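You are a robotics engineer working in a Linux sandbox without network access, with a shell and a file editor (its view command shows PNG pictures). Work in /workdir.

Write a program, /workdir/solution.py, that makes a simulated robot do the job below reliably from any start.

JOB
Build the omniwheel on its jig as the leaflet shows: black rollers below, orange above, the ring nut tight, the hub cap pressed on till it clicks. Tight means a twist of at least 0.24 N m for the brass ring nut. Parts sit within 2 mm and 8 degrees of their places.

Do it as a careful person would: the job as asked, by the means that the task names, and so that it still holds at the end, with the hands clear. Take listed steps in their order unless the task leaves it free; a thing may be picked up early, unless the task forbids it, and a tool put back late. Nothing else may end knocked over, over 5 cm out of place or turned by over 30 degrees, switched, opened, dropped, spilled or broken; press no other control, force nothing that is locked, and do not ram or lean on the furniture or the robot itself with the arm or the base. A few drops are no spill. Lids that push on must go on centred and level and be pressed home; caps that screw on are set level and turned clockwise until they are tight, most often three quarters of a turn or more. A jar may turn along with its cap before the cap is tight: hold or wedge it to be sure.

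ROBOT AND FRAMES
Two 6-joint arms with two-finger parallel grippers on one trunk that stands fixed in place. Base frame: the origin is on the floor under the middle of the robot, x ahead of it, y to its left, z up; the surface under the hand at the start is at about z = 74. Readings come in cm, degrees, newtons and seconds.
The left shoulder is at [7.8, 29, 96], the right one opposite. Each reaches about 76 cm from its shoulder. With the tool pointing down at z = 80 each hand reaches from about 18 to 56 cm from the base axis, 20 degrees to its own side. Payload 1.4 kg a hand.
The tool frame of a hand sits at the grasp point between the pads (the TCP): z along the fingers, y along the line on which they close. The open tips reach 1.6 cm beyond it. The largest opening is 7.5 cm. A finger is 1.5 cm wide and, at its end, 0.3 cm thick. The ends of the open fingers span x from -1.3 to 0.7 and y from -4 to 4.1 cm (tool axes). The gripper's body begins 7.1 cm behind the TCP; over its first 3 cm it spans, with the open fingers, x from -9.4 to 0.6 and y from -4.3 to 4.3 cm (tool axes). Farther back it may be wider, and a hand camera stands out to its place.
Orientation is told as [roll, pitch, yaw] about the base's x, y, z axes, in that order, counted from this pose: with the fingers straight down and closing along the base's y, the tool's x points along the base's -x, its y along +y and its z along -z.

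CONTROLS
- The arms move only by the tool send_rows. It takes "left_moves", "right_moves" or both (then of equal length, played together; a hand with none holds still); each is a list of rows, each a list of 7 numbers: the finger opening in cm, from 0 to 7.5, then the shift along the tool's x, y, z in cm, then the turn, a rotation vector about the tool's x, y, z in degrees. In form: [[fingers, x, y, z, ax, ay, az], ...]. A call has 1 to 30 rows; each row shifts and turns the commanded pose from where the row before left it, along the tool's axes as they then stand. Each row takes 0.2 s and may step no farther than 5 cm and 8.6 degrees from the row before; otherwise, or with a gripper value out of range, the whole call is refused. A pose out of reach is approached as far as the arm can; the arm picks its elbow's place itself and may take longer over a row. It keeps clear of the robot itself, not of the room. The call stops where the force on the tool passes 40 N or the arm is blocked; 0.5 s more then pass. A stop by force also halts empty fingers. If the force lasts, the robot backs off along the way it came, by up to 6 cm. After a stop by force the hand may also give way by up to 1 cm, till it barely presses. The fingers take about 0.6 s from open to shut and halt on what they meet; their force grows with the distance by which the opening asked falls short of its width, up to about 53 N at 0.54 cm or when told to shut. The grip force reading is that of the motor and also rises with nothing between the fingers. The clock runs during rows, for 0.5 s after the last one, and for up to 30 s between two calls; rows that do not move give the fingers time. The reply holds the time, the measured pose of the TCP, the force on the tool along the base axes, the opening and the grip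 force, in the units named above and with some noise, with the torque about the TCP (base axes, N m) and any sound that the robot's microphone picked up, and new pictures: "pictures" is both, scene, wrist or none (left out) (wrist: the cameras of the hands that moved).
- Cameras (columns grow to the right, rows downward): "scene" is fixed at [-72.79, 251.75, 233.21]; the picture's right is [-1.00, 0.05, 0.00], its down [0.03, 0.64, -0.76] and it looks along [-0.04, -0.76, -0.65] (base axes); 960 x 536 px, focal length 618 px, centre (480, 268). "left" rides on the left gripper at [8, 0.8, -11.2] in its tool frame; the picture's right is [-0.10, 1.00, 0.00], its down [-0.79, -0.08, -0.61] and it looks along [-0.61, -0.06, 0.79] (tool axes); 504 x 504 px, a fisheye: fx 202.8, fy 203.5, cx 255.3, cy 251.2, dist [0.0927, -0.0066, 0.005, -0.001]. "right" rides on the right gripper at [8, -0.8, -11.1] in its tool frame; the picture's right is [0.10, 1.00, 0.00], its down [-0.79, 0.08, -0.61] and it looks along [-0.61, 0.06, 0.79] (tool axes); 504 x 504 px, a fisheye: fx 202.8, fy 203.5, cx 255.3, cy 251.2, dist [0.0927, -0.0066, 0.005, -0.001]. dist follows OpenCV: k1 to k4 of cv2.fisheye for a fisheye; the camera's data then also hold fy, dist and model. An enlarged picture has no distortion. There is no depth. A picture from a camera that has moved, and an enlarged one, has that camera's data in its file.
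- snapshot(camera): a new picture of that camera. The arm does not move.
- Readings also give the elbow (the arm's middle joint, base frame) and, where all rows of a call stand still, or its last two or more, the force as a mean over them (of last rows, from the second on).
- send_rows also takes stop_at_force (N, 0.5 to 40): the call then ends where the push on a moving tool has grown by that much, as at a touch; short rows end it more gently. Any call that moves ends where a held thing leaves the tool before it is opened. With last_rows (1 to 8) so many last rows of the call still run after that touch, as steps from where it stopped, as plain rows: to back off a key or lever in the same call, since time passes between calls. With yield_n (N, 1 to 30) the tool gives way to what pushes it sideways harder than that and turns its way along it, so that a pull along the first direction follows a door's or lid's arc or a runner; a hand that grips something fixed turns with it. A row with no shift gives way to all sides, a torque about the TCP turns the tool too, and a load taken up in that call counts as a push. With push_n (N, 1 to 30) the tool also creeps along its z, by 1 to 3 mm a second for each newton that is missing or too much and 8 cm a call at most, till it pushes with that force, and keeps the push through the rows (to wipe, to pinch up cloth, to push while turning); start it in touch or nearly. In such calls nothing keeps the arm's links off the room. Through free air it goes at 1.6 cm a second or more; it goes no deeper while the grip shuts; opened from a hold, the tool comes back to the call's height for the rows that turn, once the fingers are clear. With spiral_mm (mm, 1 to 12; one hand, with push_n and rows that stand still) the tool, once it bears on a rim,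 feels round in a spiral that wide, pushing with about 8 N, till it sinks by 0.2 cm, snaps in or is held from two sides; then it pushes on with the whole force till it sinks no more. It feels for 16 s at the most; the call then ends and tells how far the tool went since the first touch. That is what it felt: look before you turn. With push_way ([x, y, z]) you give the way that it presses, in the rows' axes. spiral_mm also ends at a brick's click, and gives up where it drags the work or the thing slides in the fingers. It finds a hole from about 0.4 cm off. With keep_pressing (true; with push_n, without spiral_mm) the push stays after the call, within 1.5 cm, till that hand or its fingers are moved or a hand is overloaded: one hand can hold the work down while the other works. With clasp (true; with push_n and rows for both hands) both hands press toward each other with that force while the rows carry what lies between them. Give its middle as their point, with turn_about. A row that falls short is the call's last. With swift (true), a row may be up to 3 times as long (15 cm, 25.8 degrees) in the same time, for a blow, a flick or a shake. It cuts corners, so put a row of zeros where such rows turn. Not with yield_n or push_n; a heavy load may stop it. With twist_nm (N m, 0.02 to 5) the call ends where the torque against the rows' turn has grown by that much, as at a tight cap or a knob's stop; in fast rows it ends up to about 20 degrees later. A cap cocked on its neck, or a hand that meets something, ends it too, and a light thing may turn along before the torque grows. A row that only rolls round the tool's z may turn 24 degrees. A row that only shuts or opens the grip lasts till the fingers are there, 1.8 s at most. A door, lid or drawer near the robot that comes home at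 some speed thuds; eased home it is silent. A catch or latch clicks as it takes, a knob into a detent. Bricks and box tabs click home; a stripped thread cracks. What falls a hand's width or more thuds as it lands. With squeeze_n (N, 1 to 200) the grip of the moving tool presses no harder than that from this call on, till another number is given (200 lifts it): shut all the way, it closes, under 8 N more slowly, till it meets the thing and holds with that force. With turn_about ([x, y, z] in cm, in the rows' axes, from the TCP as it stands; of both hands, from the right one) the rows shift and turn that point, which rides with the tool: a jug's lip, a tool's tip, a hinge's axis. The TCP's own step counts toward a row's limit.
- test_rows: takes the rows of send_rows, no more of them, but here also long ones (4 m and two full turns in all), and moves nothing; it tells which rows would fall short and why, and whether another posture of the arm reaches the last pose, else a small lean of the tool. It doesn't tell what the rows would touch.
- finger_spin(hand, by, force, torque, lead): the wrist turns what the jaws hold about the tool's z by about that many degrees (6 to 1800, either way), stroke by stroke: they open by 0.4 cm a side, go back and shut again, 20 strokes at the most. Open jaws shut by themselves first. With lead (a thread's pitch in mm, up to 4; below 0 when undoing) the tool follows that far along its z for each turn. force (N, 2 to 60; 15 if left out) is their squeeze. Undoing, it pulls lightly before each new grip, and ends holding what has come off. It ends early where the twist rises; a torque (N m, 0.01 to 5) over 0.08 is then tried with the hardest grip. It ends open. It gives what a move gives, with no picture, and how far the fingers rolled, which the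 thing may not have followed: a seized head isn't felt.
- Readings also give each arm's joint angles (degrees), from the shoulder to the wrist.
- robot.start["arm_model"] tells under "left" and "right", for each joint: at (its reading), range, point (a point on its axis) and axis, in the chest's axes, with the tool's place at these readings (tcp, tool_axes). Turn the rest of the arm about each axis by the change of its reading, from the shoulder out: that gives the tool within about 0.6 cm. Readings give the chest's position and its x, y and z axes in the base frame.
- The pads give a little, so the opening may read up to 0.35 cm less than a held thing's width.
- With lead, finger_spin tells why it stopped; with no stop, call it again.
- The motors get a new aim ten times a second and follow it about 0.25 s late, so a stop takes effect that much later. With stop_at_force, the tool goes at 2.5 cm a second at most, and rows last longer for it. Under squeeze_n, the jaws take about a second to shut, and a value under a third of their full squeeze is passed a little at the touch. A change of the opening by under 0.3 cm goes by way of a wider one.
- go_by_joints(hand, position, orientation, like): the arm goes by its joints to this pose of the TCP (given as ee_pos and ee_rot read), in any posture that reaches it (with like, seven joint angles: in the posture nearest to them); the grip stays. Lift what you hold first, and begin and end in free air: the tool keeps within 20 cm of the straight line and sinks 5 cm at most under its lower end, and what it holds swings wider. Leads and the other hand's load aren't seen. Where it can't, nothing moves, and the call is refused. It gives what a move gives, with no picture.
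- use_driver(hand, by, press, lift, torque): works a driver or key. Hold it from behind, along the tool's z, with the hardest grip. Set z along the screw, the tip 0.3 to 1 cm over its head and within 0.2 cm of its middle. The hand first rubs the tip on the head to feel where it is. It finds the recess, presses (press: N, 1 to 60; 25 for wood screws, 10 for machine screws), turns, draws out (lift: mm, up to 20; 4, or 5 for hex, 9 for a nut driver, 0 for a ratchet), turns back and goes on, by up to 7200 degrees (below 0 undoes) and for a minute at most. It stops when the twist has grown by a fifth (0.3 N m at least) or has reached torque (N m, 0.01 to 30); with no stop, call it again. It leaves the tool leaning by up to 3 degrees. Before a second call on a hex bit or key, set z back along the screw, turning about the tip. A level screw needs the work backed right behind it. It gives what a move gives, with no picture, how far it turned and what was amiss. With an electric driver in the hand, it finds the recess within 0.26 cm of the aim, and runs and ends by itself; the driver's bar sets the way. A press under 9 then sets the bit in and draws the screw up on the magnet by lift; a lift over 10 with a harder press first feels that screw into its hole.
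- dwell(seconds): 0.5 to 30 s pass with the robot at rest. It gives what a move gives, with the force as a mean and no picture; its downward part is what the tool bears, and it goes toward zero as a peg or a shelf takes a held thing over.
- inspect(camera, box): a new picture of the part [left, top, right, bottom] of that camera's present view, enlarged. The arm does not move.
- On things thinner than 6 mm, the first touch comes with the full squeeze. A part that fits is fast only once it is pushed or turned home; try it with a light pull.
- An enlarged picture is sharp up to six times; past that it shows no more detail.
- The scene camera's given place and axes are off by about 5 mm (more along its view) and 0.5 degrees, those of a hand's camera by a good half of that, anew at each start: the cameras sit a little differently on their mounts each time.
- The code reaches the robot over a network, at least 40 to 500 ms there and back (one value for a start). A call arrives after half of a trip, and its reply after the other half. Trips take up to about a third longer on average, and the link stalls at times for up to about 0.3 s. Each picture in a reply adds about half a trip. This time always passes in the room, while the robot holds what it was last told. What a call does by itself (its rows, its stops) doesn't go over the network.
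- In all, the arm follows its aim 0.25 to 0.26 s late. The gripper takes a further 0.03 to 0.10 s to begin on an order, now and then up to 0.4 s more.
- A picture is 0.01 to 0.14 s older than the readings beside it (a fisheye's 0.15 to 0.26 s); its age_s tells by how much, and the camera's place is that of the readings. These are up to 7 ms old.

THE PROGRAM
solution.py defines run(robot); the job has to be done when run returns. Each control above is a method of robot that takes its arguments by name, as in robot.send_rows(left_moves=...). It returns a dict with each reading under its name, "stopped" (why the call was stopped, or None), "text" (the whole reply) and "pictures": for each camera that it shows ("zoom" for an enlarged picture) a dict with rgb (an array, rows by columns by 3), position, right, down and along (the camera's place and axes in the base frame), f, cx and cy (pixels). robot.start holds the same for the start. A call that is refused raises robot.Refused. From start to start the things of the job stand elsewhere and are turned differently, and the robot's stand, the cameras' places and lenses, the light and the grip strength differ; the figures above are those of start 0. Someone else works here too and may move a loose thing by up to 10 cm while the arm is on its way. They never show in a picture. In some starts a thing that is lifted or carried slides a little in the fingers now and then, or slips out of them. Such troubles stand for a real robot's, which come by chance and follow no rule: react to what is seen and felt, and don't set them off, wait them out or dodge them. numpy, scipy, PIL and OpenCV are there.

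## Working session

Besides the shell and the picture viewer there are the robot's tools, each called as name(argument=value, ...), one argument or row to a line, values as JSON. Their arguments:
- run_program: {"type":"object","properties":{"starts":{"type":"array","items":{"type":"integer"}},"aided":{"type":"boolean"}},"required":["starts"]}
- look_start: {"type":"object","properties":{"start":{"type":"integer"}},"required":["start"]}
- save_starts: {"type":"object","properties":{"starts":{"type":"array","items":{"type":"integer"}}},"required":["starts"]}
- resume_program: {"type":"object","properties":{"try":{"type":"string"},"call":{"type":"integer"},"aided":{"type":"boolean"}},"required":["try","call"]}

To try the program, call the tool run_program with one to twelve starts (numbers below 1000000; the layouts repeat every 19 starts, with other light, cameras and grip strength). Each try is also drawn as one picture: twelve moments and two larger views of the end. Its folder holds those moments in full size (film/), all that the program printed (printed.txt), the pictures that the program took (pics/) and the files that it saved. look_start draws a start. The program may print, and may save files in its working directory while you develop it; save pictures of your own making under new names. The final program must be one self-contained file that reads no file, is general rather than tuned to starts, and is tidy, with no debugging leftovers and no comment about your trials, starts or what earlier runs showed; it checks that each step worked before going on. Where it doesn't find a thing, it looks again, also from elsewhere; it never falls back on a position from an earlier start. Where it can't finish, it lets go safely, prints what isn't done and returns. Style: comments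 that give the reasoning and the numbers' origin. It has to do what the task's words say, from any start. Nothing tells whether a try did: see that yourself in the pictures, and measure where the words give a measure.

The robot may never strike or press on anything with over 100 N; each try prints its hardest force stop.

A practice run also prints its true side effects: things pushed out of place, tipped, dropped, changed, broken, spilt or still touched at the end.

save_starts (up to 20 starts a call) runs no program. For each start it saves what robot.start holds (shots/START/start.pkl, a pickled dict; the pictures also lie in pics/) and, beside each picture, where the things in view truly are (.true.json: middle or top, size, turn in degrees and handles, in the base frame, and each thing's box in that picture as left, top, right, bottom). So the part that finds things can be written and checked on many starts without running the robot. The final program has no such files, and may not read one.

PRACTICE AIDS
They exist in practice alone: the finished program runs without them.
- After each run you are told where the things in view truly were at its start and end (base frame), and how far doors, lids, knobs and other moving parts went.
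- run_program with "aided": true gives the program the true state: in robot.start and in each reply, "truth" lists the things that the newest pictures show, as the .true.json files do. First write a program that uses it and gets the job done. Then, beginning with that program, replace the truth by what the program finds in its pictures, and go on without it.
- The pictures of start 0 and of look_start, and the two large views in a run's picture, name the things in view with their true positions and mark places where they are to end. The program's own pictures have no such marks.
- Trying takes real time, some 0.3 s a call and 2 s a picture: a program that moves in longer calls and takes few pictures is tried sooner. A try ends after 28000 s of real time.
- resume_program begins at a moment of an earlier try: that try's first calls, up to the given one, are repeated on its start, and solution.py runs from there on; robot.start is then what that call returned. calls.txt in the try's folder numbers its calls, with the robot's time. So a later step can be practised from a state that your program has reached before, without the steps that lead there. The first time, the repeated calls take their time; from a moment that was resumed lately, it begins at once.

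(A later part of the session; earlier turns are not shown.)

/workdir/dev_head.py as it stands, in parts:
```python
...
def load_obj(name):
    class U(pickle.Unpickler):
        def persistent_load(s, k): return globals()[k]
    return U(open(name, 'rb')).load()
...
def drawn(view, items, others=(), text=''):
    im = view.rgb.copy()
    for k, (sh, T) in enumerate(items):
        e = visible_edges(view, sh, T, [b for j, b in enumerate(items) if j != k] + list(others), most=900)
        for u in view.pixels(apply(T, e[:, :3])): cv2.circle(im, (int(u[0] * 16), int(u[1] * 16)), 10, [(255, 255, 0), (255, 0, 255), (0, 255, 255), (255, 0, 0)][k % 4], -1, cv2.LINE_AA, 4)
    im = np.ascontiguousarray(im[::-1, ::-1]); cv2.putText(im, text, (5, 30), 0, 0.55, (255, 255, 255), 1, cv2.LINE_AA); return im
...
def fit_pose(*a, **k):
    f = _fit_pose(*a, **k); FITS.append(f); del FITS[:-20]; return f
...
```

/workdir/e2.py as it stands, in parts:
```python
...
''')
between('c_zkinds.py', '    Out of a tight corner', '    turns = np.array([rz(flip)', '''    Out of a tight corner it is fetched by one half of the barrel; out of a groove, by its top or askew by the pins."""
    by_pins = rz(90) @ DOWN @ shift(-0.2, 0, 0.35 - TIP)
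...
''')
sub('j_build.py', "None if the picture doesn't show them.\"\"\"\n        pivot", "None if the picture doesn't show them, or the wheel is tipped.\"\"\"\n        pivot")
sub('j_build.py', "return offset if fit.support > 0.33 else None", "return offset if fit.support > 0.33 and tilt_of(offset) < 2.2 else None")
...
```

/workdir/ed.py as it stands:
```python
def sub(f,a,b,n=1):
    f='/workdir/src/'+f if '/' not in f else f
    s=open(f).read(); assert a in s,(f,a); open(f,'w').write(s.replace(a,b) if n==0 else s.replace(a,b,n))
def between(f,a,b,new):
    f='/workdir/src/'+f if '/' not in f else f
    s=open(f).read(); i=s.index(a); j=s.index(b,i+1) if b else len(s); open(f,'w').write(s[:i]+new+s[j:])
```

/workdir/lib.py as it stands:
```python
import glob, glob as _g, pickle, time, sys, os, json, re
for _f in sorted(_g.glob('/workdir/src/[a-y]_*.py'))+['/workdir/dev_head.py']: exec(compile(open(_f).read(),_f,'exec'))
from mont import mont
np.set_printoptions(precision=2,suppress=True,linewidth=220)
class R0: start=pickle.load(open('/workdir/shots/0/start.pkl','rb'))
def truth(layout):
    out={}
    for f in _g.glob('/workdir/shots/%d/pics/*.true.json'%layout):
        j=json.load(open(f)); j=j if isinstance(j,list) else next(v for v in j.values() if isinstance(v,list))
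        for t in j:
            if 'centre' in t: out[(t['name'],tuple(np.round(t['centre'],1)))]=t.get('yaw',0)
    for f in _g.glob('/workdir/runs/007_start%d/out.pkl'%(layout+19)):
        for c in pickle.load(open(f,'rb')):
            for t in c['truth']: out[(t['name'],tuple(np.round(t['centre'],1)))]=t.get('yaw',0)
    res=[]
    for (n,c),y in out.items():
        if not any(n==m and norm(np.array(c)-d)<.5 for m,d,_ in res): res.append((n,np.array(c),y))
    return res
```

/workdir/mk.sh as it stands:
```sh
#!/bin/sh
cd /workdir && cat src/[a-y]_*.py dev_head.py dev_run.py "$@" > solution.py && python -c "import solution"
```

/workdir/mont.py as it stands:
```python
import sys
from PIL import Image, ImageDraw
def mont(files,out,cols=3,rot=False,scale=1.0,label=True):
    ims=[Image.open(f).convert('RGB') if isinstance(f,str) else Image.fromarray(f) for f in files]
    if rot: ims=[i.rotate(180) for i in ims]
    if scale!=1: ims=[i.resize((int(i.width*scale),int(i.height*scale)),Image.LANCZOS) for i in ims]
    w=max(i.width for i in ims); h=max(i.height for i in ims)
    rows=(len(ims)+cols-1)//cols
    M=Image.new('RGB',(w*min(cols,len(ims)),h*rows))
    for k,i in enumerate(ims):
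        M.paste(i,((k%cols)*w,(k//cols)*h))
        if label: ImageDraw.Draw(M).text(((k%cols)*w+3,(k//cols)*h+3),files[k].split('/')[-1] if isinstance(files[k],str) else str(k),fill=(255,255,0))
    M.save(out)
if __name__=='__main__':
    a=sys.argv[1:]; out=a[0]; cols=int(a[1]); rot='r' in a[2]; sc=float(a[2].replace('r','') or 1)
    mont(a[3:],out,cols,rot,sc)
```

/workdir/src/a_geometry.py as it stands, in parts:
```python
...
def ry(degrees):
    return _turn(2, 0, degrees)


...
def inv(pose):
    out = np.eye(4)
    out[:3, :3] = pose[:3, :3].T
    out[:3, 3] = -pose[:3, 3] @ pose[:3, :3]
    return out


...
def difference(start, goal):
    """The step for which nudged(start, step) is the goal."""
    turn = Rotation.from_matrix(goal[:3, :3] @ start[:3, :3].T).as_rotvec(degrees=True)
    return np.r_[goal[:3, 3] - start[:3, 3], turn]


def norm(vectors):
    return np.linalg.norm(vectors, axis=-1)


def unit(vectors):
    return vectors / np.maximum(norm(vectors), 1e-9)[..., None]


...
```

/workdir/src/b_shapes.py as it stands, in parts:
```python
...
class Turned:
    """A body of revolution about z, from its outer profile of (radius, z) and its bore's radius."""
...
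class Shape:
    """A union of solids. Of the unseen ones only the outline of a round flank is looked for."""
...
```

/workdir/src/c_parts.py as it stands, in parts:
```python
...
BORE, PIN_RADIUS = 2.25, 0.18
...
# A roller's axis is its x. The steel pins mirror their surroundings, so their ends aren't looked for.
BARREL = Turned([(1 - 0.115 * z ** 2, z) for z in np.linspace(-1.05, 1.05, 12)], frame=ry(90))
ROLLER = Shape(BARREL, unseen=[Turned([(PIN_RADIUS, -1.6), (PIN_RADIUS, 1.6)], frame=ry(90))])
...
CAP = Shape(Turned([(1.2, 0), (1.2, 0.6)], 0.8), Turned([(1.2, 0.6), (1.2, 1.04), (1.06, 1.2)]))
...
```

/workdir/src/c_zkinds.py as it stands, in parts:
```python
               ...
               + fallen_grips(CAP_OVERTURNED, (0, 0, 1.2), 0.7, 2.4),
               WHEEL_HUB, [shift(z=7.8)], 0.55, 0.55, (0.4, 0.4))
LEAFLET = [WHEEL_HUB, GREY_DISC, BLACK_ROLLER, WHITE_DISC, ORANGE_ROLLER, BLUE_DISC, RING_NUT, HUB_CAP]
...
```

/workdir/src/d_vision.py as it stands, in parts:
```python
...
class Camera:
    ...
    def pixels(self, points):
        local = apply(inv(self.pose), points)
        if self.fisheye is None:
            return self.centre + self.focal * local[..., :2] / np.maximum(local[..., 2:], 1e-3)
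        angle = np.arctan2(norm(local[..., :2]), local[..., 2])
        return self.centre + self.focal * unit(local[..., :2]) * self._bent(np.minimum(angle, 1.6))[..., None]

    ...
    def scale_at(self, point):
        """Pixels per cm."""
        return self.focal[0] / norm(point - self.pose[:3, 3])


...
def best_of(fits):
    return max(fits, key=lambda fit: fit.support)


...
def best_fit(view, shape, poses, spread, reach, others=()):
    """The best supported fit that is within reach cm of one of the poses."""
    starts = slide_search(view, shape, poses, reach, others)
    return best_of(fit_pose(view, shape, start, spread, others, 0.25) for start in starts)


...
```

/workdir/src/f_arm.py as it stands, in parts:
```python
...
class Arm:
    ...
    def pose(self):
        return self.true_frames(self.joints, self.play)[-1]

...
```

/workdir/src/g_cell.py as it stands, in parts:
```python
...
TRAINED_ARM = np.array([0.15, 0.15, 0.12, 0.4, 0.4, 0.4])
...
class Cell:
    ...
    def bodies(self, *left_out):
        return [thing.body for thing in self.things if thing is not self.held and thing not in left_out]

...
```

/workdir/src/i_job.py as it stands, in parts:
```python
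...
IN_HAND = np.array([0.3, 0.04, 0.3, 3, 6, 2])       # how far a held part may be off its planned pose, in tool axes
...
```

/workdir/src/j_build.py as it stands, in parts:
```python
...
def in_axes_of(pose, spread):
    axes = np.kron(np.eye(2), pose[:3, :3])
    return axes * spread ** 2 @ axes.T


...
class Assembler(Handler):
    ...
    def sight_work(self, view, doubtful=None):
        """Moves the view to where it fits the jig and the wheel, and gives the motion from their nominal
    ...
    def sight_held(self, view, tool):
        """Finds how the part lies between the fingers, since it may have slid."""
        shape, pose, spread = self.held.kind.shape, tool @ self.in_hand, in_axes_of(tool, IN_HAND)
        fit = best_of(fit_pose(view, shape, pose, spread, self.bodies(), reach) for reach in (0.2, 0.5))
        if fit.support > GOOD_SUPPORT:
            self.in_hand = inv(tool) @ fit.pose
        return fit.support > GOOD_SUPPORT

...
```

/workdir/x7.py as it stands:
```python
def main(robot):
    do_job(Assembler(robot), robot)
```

View /workdir/m.jpg

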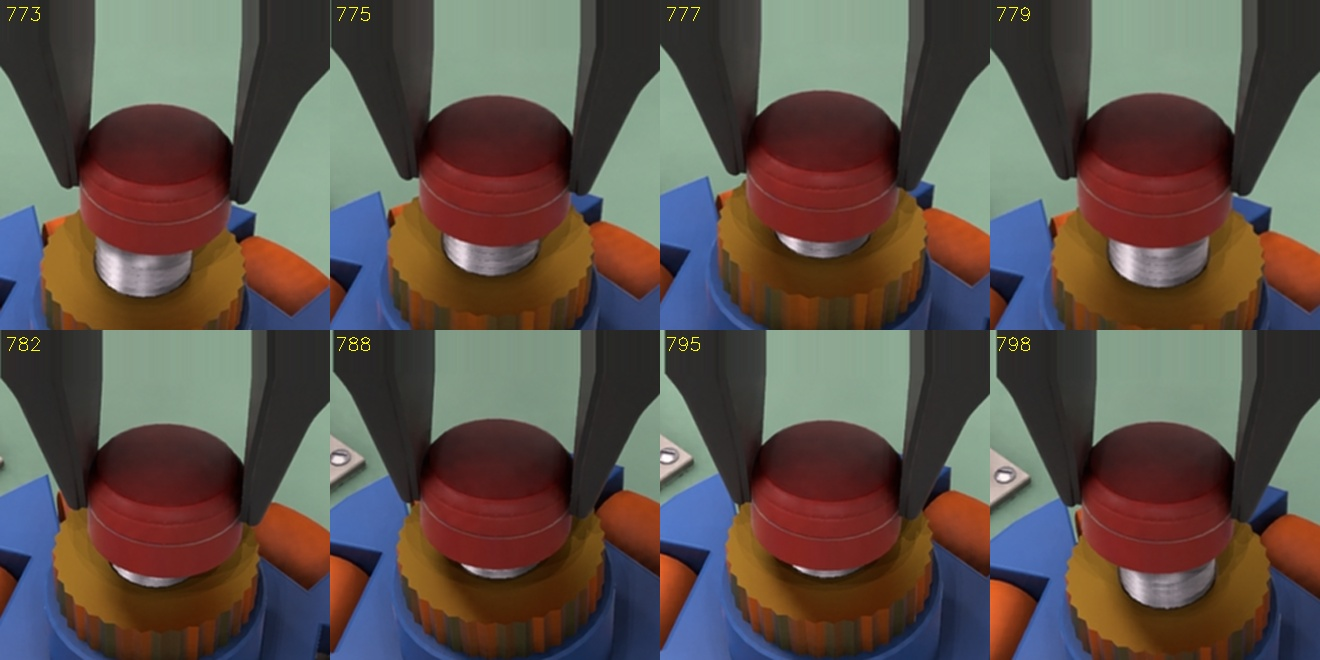

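```bash
cd /workdir && cat > t35.py <<'EOF'
from lib import *
ims=[]
for run,n in (('037_start42',775),('037_start42',777),('037_start42',788)):
    c,view,_=load_obj('runs/%s/h%03d.pkl'%(run,n)); arm=c.working
    off=c.sight_work(view); tool=inv(off)@arm.pose; pose=tool@c.in_hand; spread=in_axes_of(tool,IN_HAND)
    fits=[fit_pose(view,CAP,pose,spread,c.bodies(),r) for r in (.1,.2,.5)]
    fits+=[fit_pose(view,CAP,tool@inv(c.grip.tool),spread,c.bodies(),r) for r in (.2,.5)]
    fits+=[best_fit(view,CAP,pose[None],spread,0.6,c.bodies())]
    for f in fits: print(n,round(f.support,2),difference(inv(c.grip.tool),inv(tool)@f.pose))
    for T in (pose,best_of(fits).pose):
        im=drawn(view,[(CAP,T)]+view.hand[:2],c.bodies()); p=view.size-1-view.pixels(c.held.middle); r=int(view.scale_at(c.held.middle)*2.2)
        ims.append(cv2.resize(cv2.getRectSubPix(im,(2*r,2*r),(float(p[0]),float(p[1]))),(400,400),interpolation=cv2.INTER_CUBIC))
cv2.imwrite('m.jpg',np.vstack([np.hstack(ims[i::2]) for i in range(2)])[...,::-1])
EOF
python t35.py
```

```text
   work True sup [0.63 0.63 0.6  0.6  0.6 ] off [-0.09  0.02  0.12  0.18 -0.3  -0.  ]
775 0.72 [ 0.12  0.    0.17  0.19  0.48 -0.07]
775 0.72 [ 0.12  0.    0.17  0.22  0.48 -0.08]
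775 0.73 [ 0.12  0.    0.17  0.2   0.47 -0.08]
775 0.73 [ 0.12  0.    0.16  0.18  0.48 -0.04]
775 0.71 [ 0.12  0.    0.16  0.23  0.48 -0.06]
775 0.73 [ 0.11  0.    0.17  0.2   0.45 -0.07]
   work True sup [0.58 0.58 0.61 0.6  0.6 ] off [-0.01 -0.08  0.13  0.28 -0.36 -0.13]
777 0.73 [ 0.14 -0.    0.13  0.38  0.65 -0.12]
777 0.43 [-0.14  0.02  0.5   0.9  -7.94 -0.16]
777 0.43 [ 0.16 -0.    0.1   1.95 -8.35 -0.23]
777 0.73 [ 0.14 -0.    0.13  0.39  0.66 -0.07]
777 0.42 [ 0.2  -0.01  0.04  1.67 -8.25 -0.13]
777 0.44 [-0.14  0.02  0.5   0.72 -7.84 -0.14]
   work True sup [0.57 0.59 0.57 0.57 0.57] off [-0.08  0.03  0.12  0.26 -0.42 -0.03]
788 0.5 [ 0.14 -0.    0.13  3.24 -8.08 -0.42]
788 0.5 [ 0.14 -0.    0.13  3.23 -8.08 -0.42]
788 0.5 [ 0.13 -0.    0.13  3.33 -8.06 -0.45]
788 0.74 [ 0.14  0.    0.13  0.34  0.49 -0.03]
788 0.51 [ 0.13 -0.    0.13  2.24 -8.43 -0.05]
788 0.51 [ 0.14 -0.    0.13  3.24 -8.07 -0.43]
```

View /workdir/m.jpg

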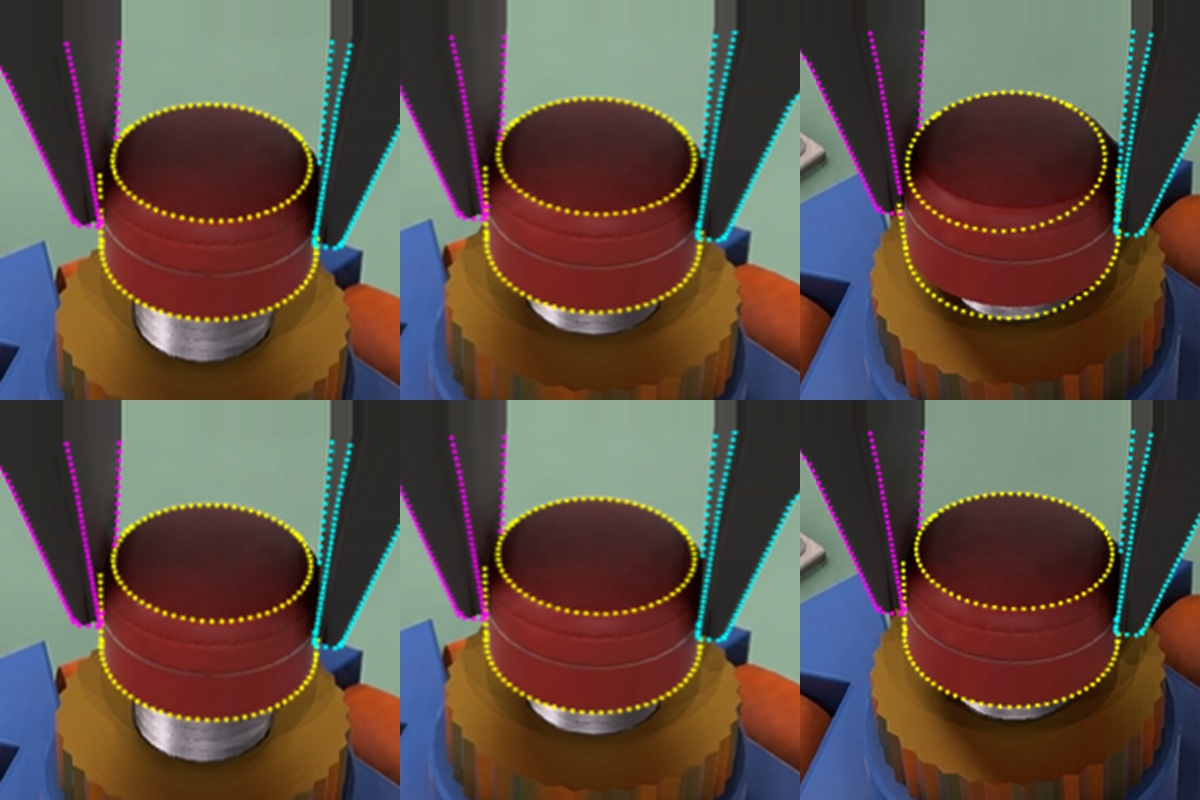

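```bash
cd /workdir && python - <<'EOF'
from ed import *
sub('j_build.py','''        shape, pose, spread = self.held.kind.shape, tool @ self.in_hand, in_axes_of(tool, IN_HAND)
        fit = best_of(fit_pose(view, shape, pose, spread, self.bodies(), reach) for reach in (0.2, 0.5))
''','''        shape, spread = self.held.kind.shape, in_axes_of(tool, IN_HAND)
        starts = product((self.in_hand, inv(self.grip.tool)), (0.08, 0.2, 0.5))
        fit = best_of(fit_pose(view, shape, tool @ start, spread, self.bodies(), reach) for start, reach in starts)
''')
EOF
cat > t36.py <<'EOF'
from lib import *
ims=[]
for run,n in (('037_start11',423),('037_start11',432)):
    mat,view,kind,was,cov,others,now=load_obj('runs/%s/r%03d.pkl'%(run,n))
    fits=[fit_pose(view,kind.shape,was,cov+np.diag(TRAINED_ARM**2),others,r) for r in (.1,.3)]
    for f in fits: print(n,round(f.support,2),difference(was,f.pose))
    for T in (best_of(fits).pose,now):
        im=drawn(view,[(kind.shape,T)],others); p=view.size-1-view.pixels(T[:3,3]); r=int(view.scale_at(T[:3,3])*2.2)
        ims.append(cv2.resize(cv2.getRectSubPix(im,(2*r,2*r),(float(p[0]),float(p[1]))),(350,350),interpolation=cv2.INTER_CUBIC))
cv2.imwrite('m.jpg',np.hstack(ims)[...,::-1])
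EOF
python t36.py; for a in "7 391" "18 427" "13 304" "13 358" "42 255"; do set -- $a; grep "^\[$2 " runs/037_start$1/notes.txt | cut -c1-130 | head -2; done
```

```text
423 0.46 [-0.   -0.15 -0.09 -0.27  0.   -0.14]
423 0.45 [-0.   -0.15 -0.09 -0.17  0.    0.06]
432 0.44 [-0.08 -0.12 -0.07  0.03  0.    0.06]
432 0.43 [-0.08 -0.12 -0.07  0.04  0.    0.07]
[391 634]   work True sup [0.53 0.54 0.51 0.51 0.51] off [-0.07  0.06  0.06  0.02 -0.44  0.23]
[391 634]   held False sup 0.4 off [0. 0. 0. 0. 0. 0.] gap 3.09
[427 707]   work True sup [0.26 0.53 0.53 0.53 0.53] off [ 0.28 -0.19  0.62  0.29 -0.25  0.66]
[427 707]   held False sup 0.41 off [0. 0. 0. 0. 0. 0.] gap 3.08
[304 531]   work False sup [0.42 0.43 0.5  0.5  0.5 ] off False
[304 531] !lineup none
[358 625]   work True sup [0.55 0.56 0.54 0.54 0.54] off [-0.19  0.06  0.15 -0.29 -0.16 -0.6 ]
[358 625]   held False sup 0.41 off [0. 0. 0. 0. 0. 0.] gap 3.06
[255 412]   work False sup [0.4  0.38 0.45 0.45 0.44] off False
[255 412] !lineup none
```

View /workdir/m.jpg

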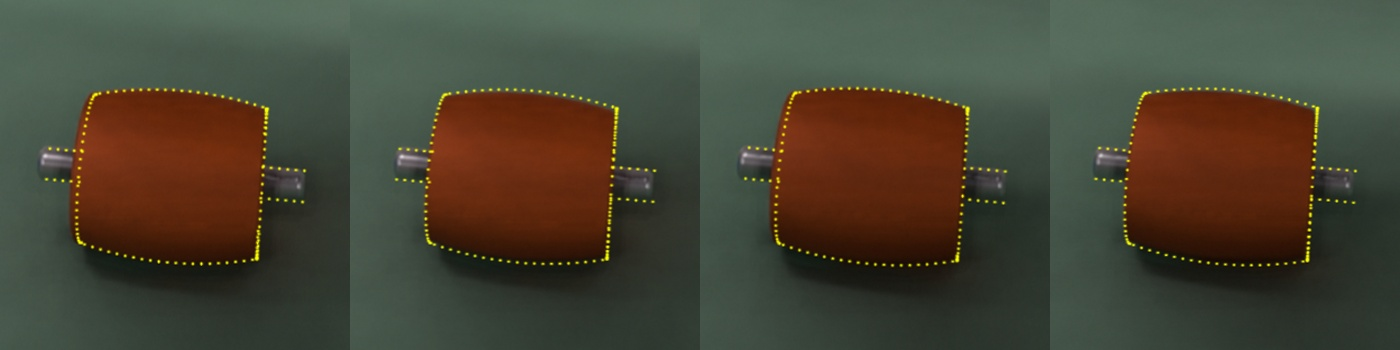

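```bash
cd /workdir && cat > t37.py <<'EOF'
from lib import *
def mk(r,k,h,ch=None):
    prof=[(r-k*z*z,z) for z in np.linspace(-h,h,12)]
    return Shape(Turned(prof,frame=ry(90)),unseen=[Turned([(PIN_RADIUS,-1.6),(PIN_RADIUS,1.6)],frame=ry(90))])
S={p:mk(*p) for p in [(1,.115,1.05),(1,.115,1.075),(1,.115,1.1),(1,.13,1.1),(1,.1,1.1),(1,.115,1.125)]}
import collections
res=collections.defaultdict(list)
for f in sorted(glob.glob('runs/037_start*/r[0-9]*.pkl')):
    mat,view,kind,was,cov,others,now=load_obj(f)
    if kind.shape is not ROLLER or abs(now[2,3]-75.1)>.25: continue
    s=now[:3,3]-view.pose[:3,3]; ang=np.degrees(np.arccos(abs(unit(s)@now[:3,0])))
    key=(kind.colour,'side' if ang>75 else 'mid' if ang>55 else 'end','near' if norm(s)<17 else 'far')
    if len(res[key])>=14: continue
    row=[]
    for p,sh in S.items():
        fit=best_of(fit_pose(view,sh,now,[.5,.5,.5,3,3,3],others,r) for r in (.1,.2))
        row.append((fit.support,fit.pose[2,3]-75))
    res[key].append(row)
print(list(S))
for k in sorted(res): a=np.array(res[k]); print(k,len(a),a[...,0].mean(0).round(3)*100,np.median(a[...,1],0))
EOF
python t37.py
```

```text
[(1, 0.115, 1.05), (1, 0.115, 1.075), (1, 0.115, 1.1), (1, 0.13, 1.1), (1, 0.1, 1.1), (1, 0.115, 1.125)]
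('black', 'end', 'far') 4 [76.5 76.5 69.  64.4 69.3 62.6] [ 0.13  0.08  0.05  0.17 -0.08  0.05]
('black', 'end', 'near') 14 [73.5 73.6 70.1 59.7 73.4 66.5] [ 0.09  0.1   0.09  0.17 -0.01  0.09]
('black', 'mid', 'far') 14 [67.9 68.7 56.9 53.  59.6 52.8] [ 0.14 -0.   -0.13 -0.03 -0.25  0.05]
('black', 'mid', 'near') 7 [76.1 75.8 61.6 56.7 63.2 57.1] [ 0.13  0.03 -0.06  0.08 -0.18  0.06]
('black', 'side', 'far') 14 [57.2 66.7 59.7 57.3 60.8 53.9] [ 0.17  0.01 -0.17 -0.1  -0.25 -0.08]
('black', 'side', 'near') 4 [55.  60.6 57.1 54.6 56.9 49.7] [ 0.16  0.1   0.02  0.04  0.01 -0.03]
('orange', 'end', 'far') 8 [80.7 79.1 71.8 65.9 71.3 66.7] [ 0.1   0.05  0.02  0.13 -0.12  0.05]
('orange', 'end', 'near') 14 [78.1 77.  71.3 61.7 72.8 67.1] [ 0.11  0.1   0.09  0.2  -0.01  0.08]
('orange', 'mid', 'far') 14 [74.9 76.8 63.  59.5 65.4 58.7] [ 0.17  0.02 -0.12 -0.03 -0.23  0.07]
('orange', 'mid', 'near') 4 [78.5 75.2 59.6 56.7 61.8 57.9] [ 0.12  0.02 -0.04  0.08 -0.18  0.07]
('orange', 'side', 'far') 14 [59.4 69.4 61.6 59.2 63.  54.8] [ 0.23  0.06 -0.12 -0.05 -0.21 -0.07]
('orange', 'side', 'near') 9 [48.6 60.5 62.3 60.7 63.8 49.2] [ 0.22  0.13  0.01  0.03 -0.03 -0.2 ]
```

```bash
cd /workdir && sed -i 's/np.linspace(-1.05, 1.05, 12)/np.linspace(-1.07, 1.07, 12)/' src/c_parts.py; grep -E "LINE|held|push|SOUND|HEIGHT|STOP" runs/037_start0/notes.txt | awk -F'[][ ]' '$2>=734 && $2<=772' | cut -c1-150| sed 's/  */ /g'; echo;  grep -E "LINE|held|push|SOUND|HEIGHT|STOP" runs/037_start46/notes.txt | awk -F'[][ ]' '$2>=695' | cut -c1-150| sed 's/  */ /g'
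```

```text
[743 1396] held True sup 0.73 off [-0.24 0.02 0.15 -0.31 -0.5 0.11] gap 2.31
[743 1396] LINE at [0.3 0.09 1.56] [ 0.61 -0.78 0.39] drop 0.4
[746 1402] held True sup 0.69 off [-0. 0. 0. 0.2 -0.25 -0.07] gap 2.31
[746 1402] LINE at [-0.07 0.19 0.85] [-0.15 -0.35 0.55] drop 0.4
[749 1407] held True sup 0.65 off [ 0.01 -0. -0.01 -0.18 -0.06 0.08] gap 2.31
[749 1407] LINE at [-0.01 -0.09 0.53] [ 0.05 -0.19 -0.46] drop 0.4
[749 1407] HEIGHT 0.53
[750 1411] push 4 F [3.7 3.2 3.6] T [ 0.04 0.03 -0.01] yaw 139.92 lag [ 1.26 1.33 2.56 4. -3.57 0.04] z 86.69 gap 2.31
[751 1412] push 8 F [-3.8 -3.1 5.1] T [ 0.13 -0.11 0.04] yaw 140.08 lag [ 2.5 2.82 4.88 7.98 -7.41 0.26] z 86.43 gap 2.31
[752 1414] push 12 F [ 0.7 1.9 12.1] T [ 0.04 0. -0.02] yaw 140.08 lag [ 4.04 4.32 7.04 11.61 -10.89 0.22] z 86.25 gap 2.31
[753 1415] push 15 F [ 2.1 3.7 14.7] T [ 0.09 -0.06 -0.04] yaw 140.28 lag [ 5.22 5.46 8.53 14.6 -13.54 0.32] z 86.14 gap 2.31
[754 1416] push 18 F [ 1.2 1. 16.9] T [ 0.19 -0.15 -0.03] yaw 140.19 lag [ 6.31 6.72 9.76 17.36 -16.28 0.36] z 85.91 gap 2.31
[755 1420] push 1.5 F [0.3 0.8 1.1] T [0. 0.01 0. ] yaw 140.04 lag [ 0.37 0.4 0.89 1.05 -1.2 0.09] z 86.77 gap 2.31
[756 1420] held True sup 0.59 off [-0.02 0. 0.02 0.33 -0.52 -0.07] gap 2.31
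[756 1420] LINE at [-0.16 -0.14 0.48] [-0.25 -0.57 -0.41] drop 0.4
[756 1420] HEIGHT inf
[758 1424] held True sup 0.66 off [-0.01 0. 0.01 -0.3 0.05 0.08] gap 2.31
[758 1424] LINE at [-0.02 -0.05 0.92] [ 0.05 -0.16 -0.63] drop 0.4
[760 1428] held True sup 0.61 off [ 0.01 -0. -0. 0.25 0. -0.08] gap 2.31
[760 1428] LINE at [0.02 0. 0.55] [-0.04 -0.32 -0.1 ] drop 0.4
[760 1428] HEIGHT 0.55
[761 1431] push 4 F [-4. -5.1 1.2] T [ 0.06 -0.03 0.02] yaw 140.77 lag [ 1.07 1.28 2.41 3.73 -3.46 0.06] z 86.64 gap 2.31
[762 1432] push 8 F [1.2 0. 7. ] T [ 0.05 -0.04 -0.02] yaw 140.85 lag [ 2.46 2.7 4.81 7.56 -7.23 0.19] z 86.48 gap 2.31
[763 1434] push 12 F [-3.8 -3.4 10.4] T [ 0.12 -0.09 0.06] yaw 140.9 lag [ 3.72 4.23 6.93 11.36 -10.74 0.38] z 86.26 gap 2.31
[764 1435] push 15 F [ 1.9 1.7 15. ] T [ 0.11 -0.07 0.01] yaw 141.05 lag [ 5.04 5.35 8.4 14.27 -13.44 0.34] z 86.14 gap 2.31
[765 1437] STOPPED stopped in row 3 (right hand): the arm was blocked; the commanded pose is now the measured one
[765 1437] push 18 F [-1.9 -1.2 -1.1] T [-0.01 -0.05 0. ] yaw 141.18 lag [0. 0. 0. 0. 0. 0.] z 87.06 gap 2.31
[766 1438] push 1.5 F [3. 3.2 3.3] T [ 0. -0.01 -0.01] yaw 141.08 lag [ 0.35 0.31 0.77 1.13 -0.77 0.16] z 86.74 gap 2.31
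[767 1438] held True sup 0.59 off [ 0.01 -0. -0.01 0.09 -0.32 -0.02] gap 2.31
[767 1438] LINE at [-0.19 -0.02 0.51] [-0.34 0.06 -0.06] drop 0.4
[767 1438] HEIGHT inf

[704 1316] held True sup 0.78 off [-0.15 -0. 0.11 0.64 -0.63 -0.13] gap 2.29
[704 1316] LINE at [0.25 0.41 1.88] [-0.33 -1.18 0.67] drop 0.4
[706 1319] held True sup 0.73 off [-0. 0. -0. 0.03 -0.22 -0. ] gap 2.29
[706 1319] LINE at [-0. 0.02 0.84] [ 0.16 -0.42 -0.1 ] drop 0.4
[708 1323] held True sup 0.73 off [ 0.01 0. -0.01 -0.15 0.04 0.09] gap 2.29
[708 1323] LINE at [-0.13 -0.03 0.59] [ 0.16 0.33 -0.16] drop 0.4
[708 1323] HEIGHT 0.59
[709 1326] push 4 F [3.8 2.5 4. ] T [0.02 0. 0. ] yaw 128.09 lag [ 1. 0.95 1.96 2.68 -2.82 0.12] z 86.9 gap 2.28
[710 1328] push 8 F [1.6 1.6 7.7] T [ 0.05 -0.07 0.03] yaw 128.03 lag [ 2.15 2.05 3.83 5.53 -6.24 0.15] z 86.75 gap 2.28
[711 1329] push 12 F [ 0.5 0.2 10.9] T [ 0.07 -0.06 -0.01] yaw 128.02 lag [ 3.39 3.14 5.58 8.44 -9.6 0.13] z 86.62 gap 2.28
[712 1330] push 15 F [ 0.6 0.3 13.3] T [ 0.08 -0.13 -0.05] yaw 128.07 lag [ 4.35 3.89 6.78 10.35 -11.8 0.11] z 86.51 gap 2.28
[713 1331] push 18 F [ 1.8 1.2 16.6] T [ 0.06 -0.12 0.03] yaw 128.07 lag [ 5.31 4.79 7.87 12.52 -14.17 0.12] z 86.38 gap 2.28
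[714 1334] push 1.5 F [-3.6 -2.5 1. ] T [ 0.05 -0.06 0.04] yaw 127.92 lag [ 0.11 0.39 0.62 0.86 -1.04 0.1 ] z 86.9 gap 2.28
[715 1334] held True sup 0.72 off [-0.02 0.01 -0.02 -0.22 -3.01 0.1 ] gap 2.28
[715 1334] LINE at [-0.37 -0.09 0.48] [ 0.76 -2.7 -0.38] drop 0.4
[715 1334] HEIGHT inf
[719 1341] held True sup 0.74 off [-0.02 -0. 0.03 0.2 -0.13 -0.03] gap 2.28
[719 1341] LINE at [-0.04 -0.02 0.86] [ 0.59 -2.68 -0.47] drop 0.4
[728 1354] held True sup 0.7 off [ 0.01 -0. -0.01 0.09 0.03 -0.05] gap 2.28
[728 1354] LINE at [-0. 0.01 0.42] [-0.15 -0.24 0.14] drop 0.4
[728 1354] HEIGHT 0.42
[729 1357] push 4 F [0.9 1.4 2.3] T [-0.04 0.01 0.01] yaw 128.4 lag [ 0.9 0.85 1.59 2.36 -2.73 0. ] z 86.48 gap 2.28
[730 1358] push 8 F [1.7 1.7 6.7] T [-0.01 0.05 -0.06] yaw 128.53 lag [ 2.17 1.77 3.39 5.19 -6.07 -0.02] z 86.31 gap 2.28
[731 1360] SOUND heard snap
[731 1360] push 12 F [1.1 2.3 9.1] T [-0.01 0.08 0.01] yaw 128.68 lag [ 3.15 3.04 5.03 7.77 -8.99 0.28] z 86.1 gap 2.28
[732 1362] push 1.5 F [3.5 2.9 0.6] T [-0.01 0.04 0. ] yaw 128.62 lag [ 0.39 0.29 0.27 0.87 -0.87 -0.05] z 86.46 gap 2.28
```

```bash
cd /workdir && python - <<'EOF'
from ed import *
sub('c_zkinds.py',"0.55, 0.55, (0.4, 0.4))","0.55, 0.55, (0.15, 0.15))     # it slides on to 0.3 cm over its seat, and is pressed from there")
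EOF
./mk.sh x7.py
```

```text
(no output)
```

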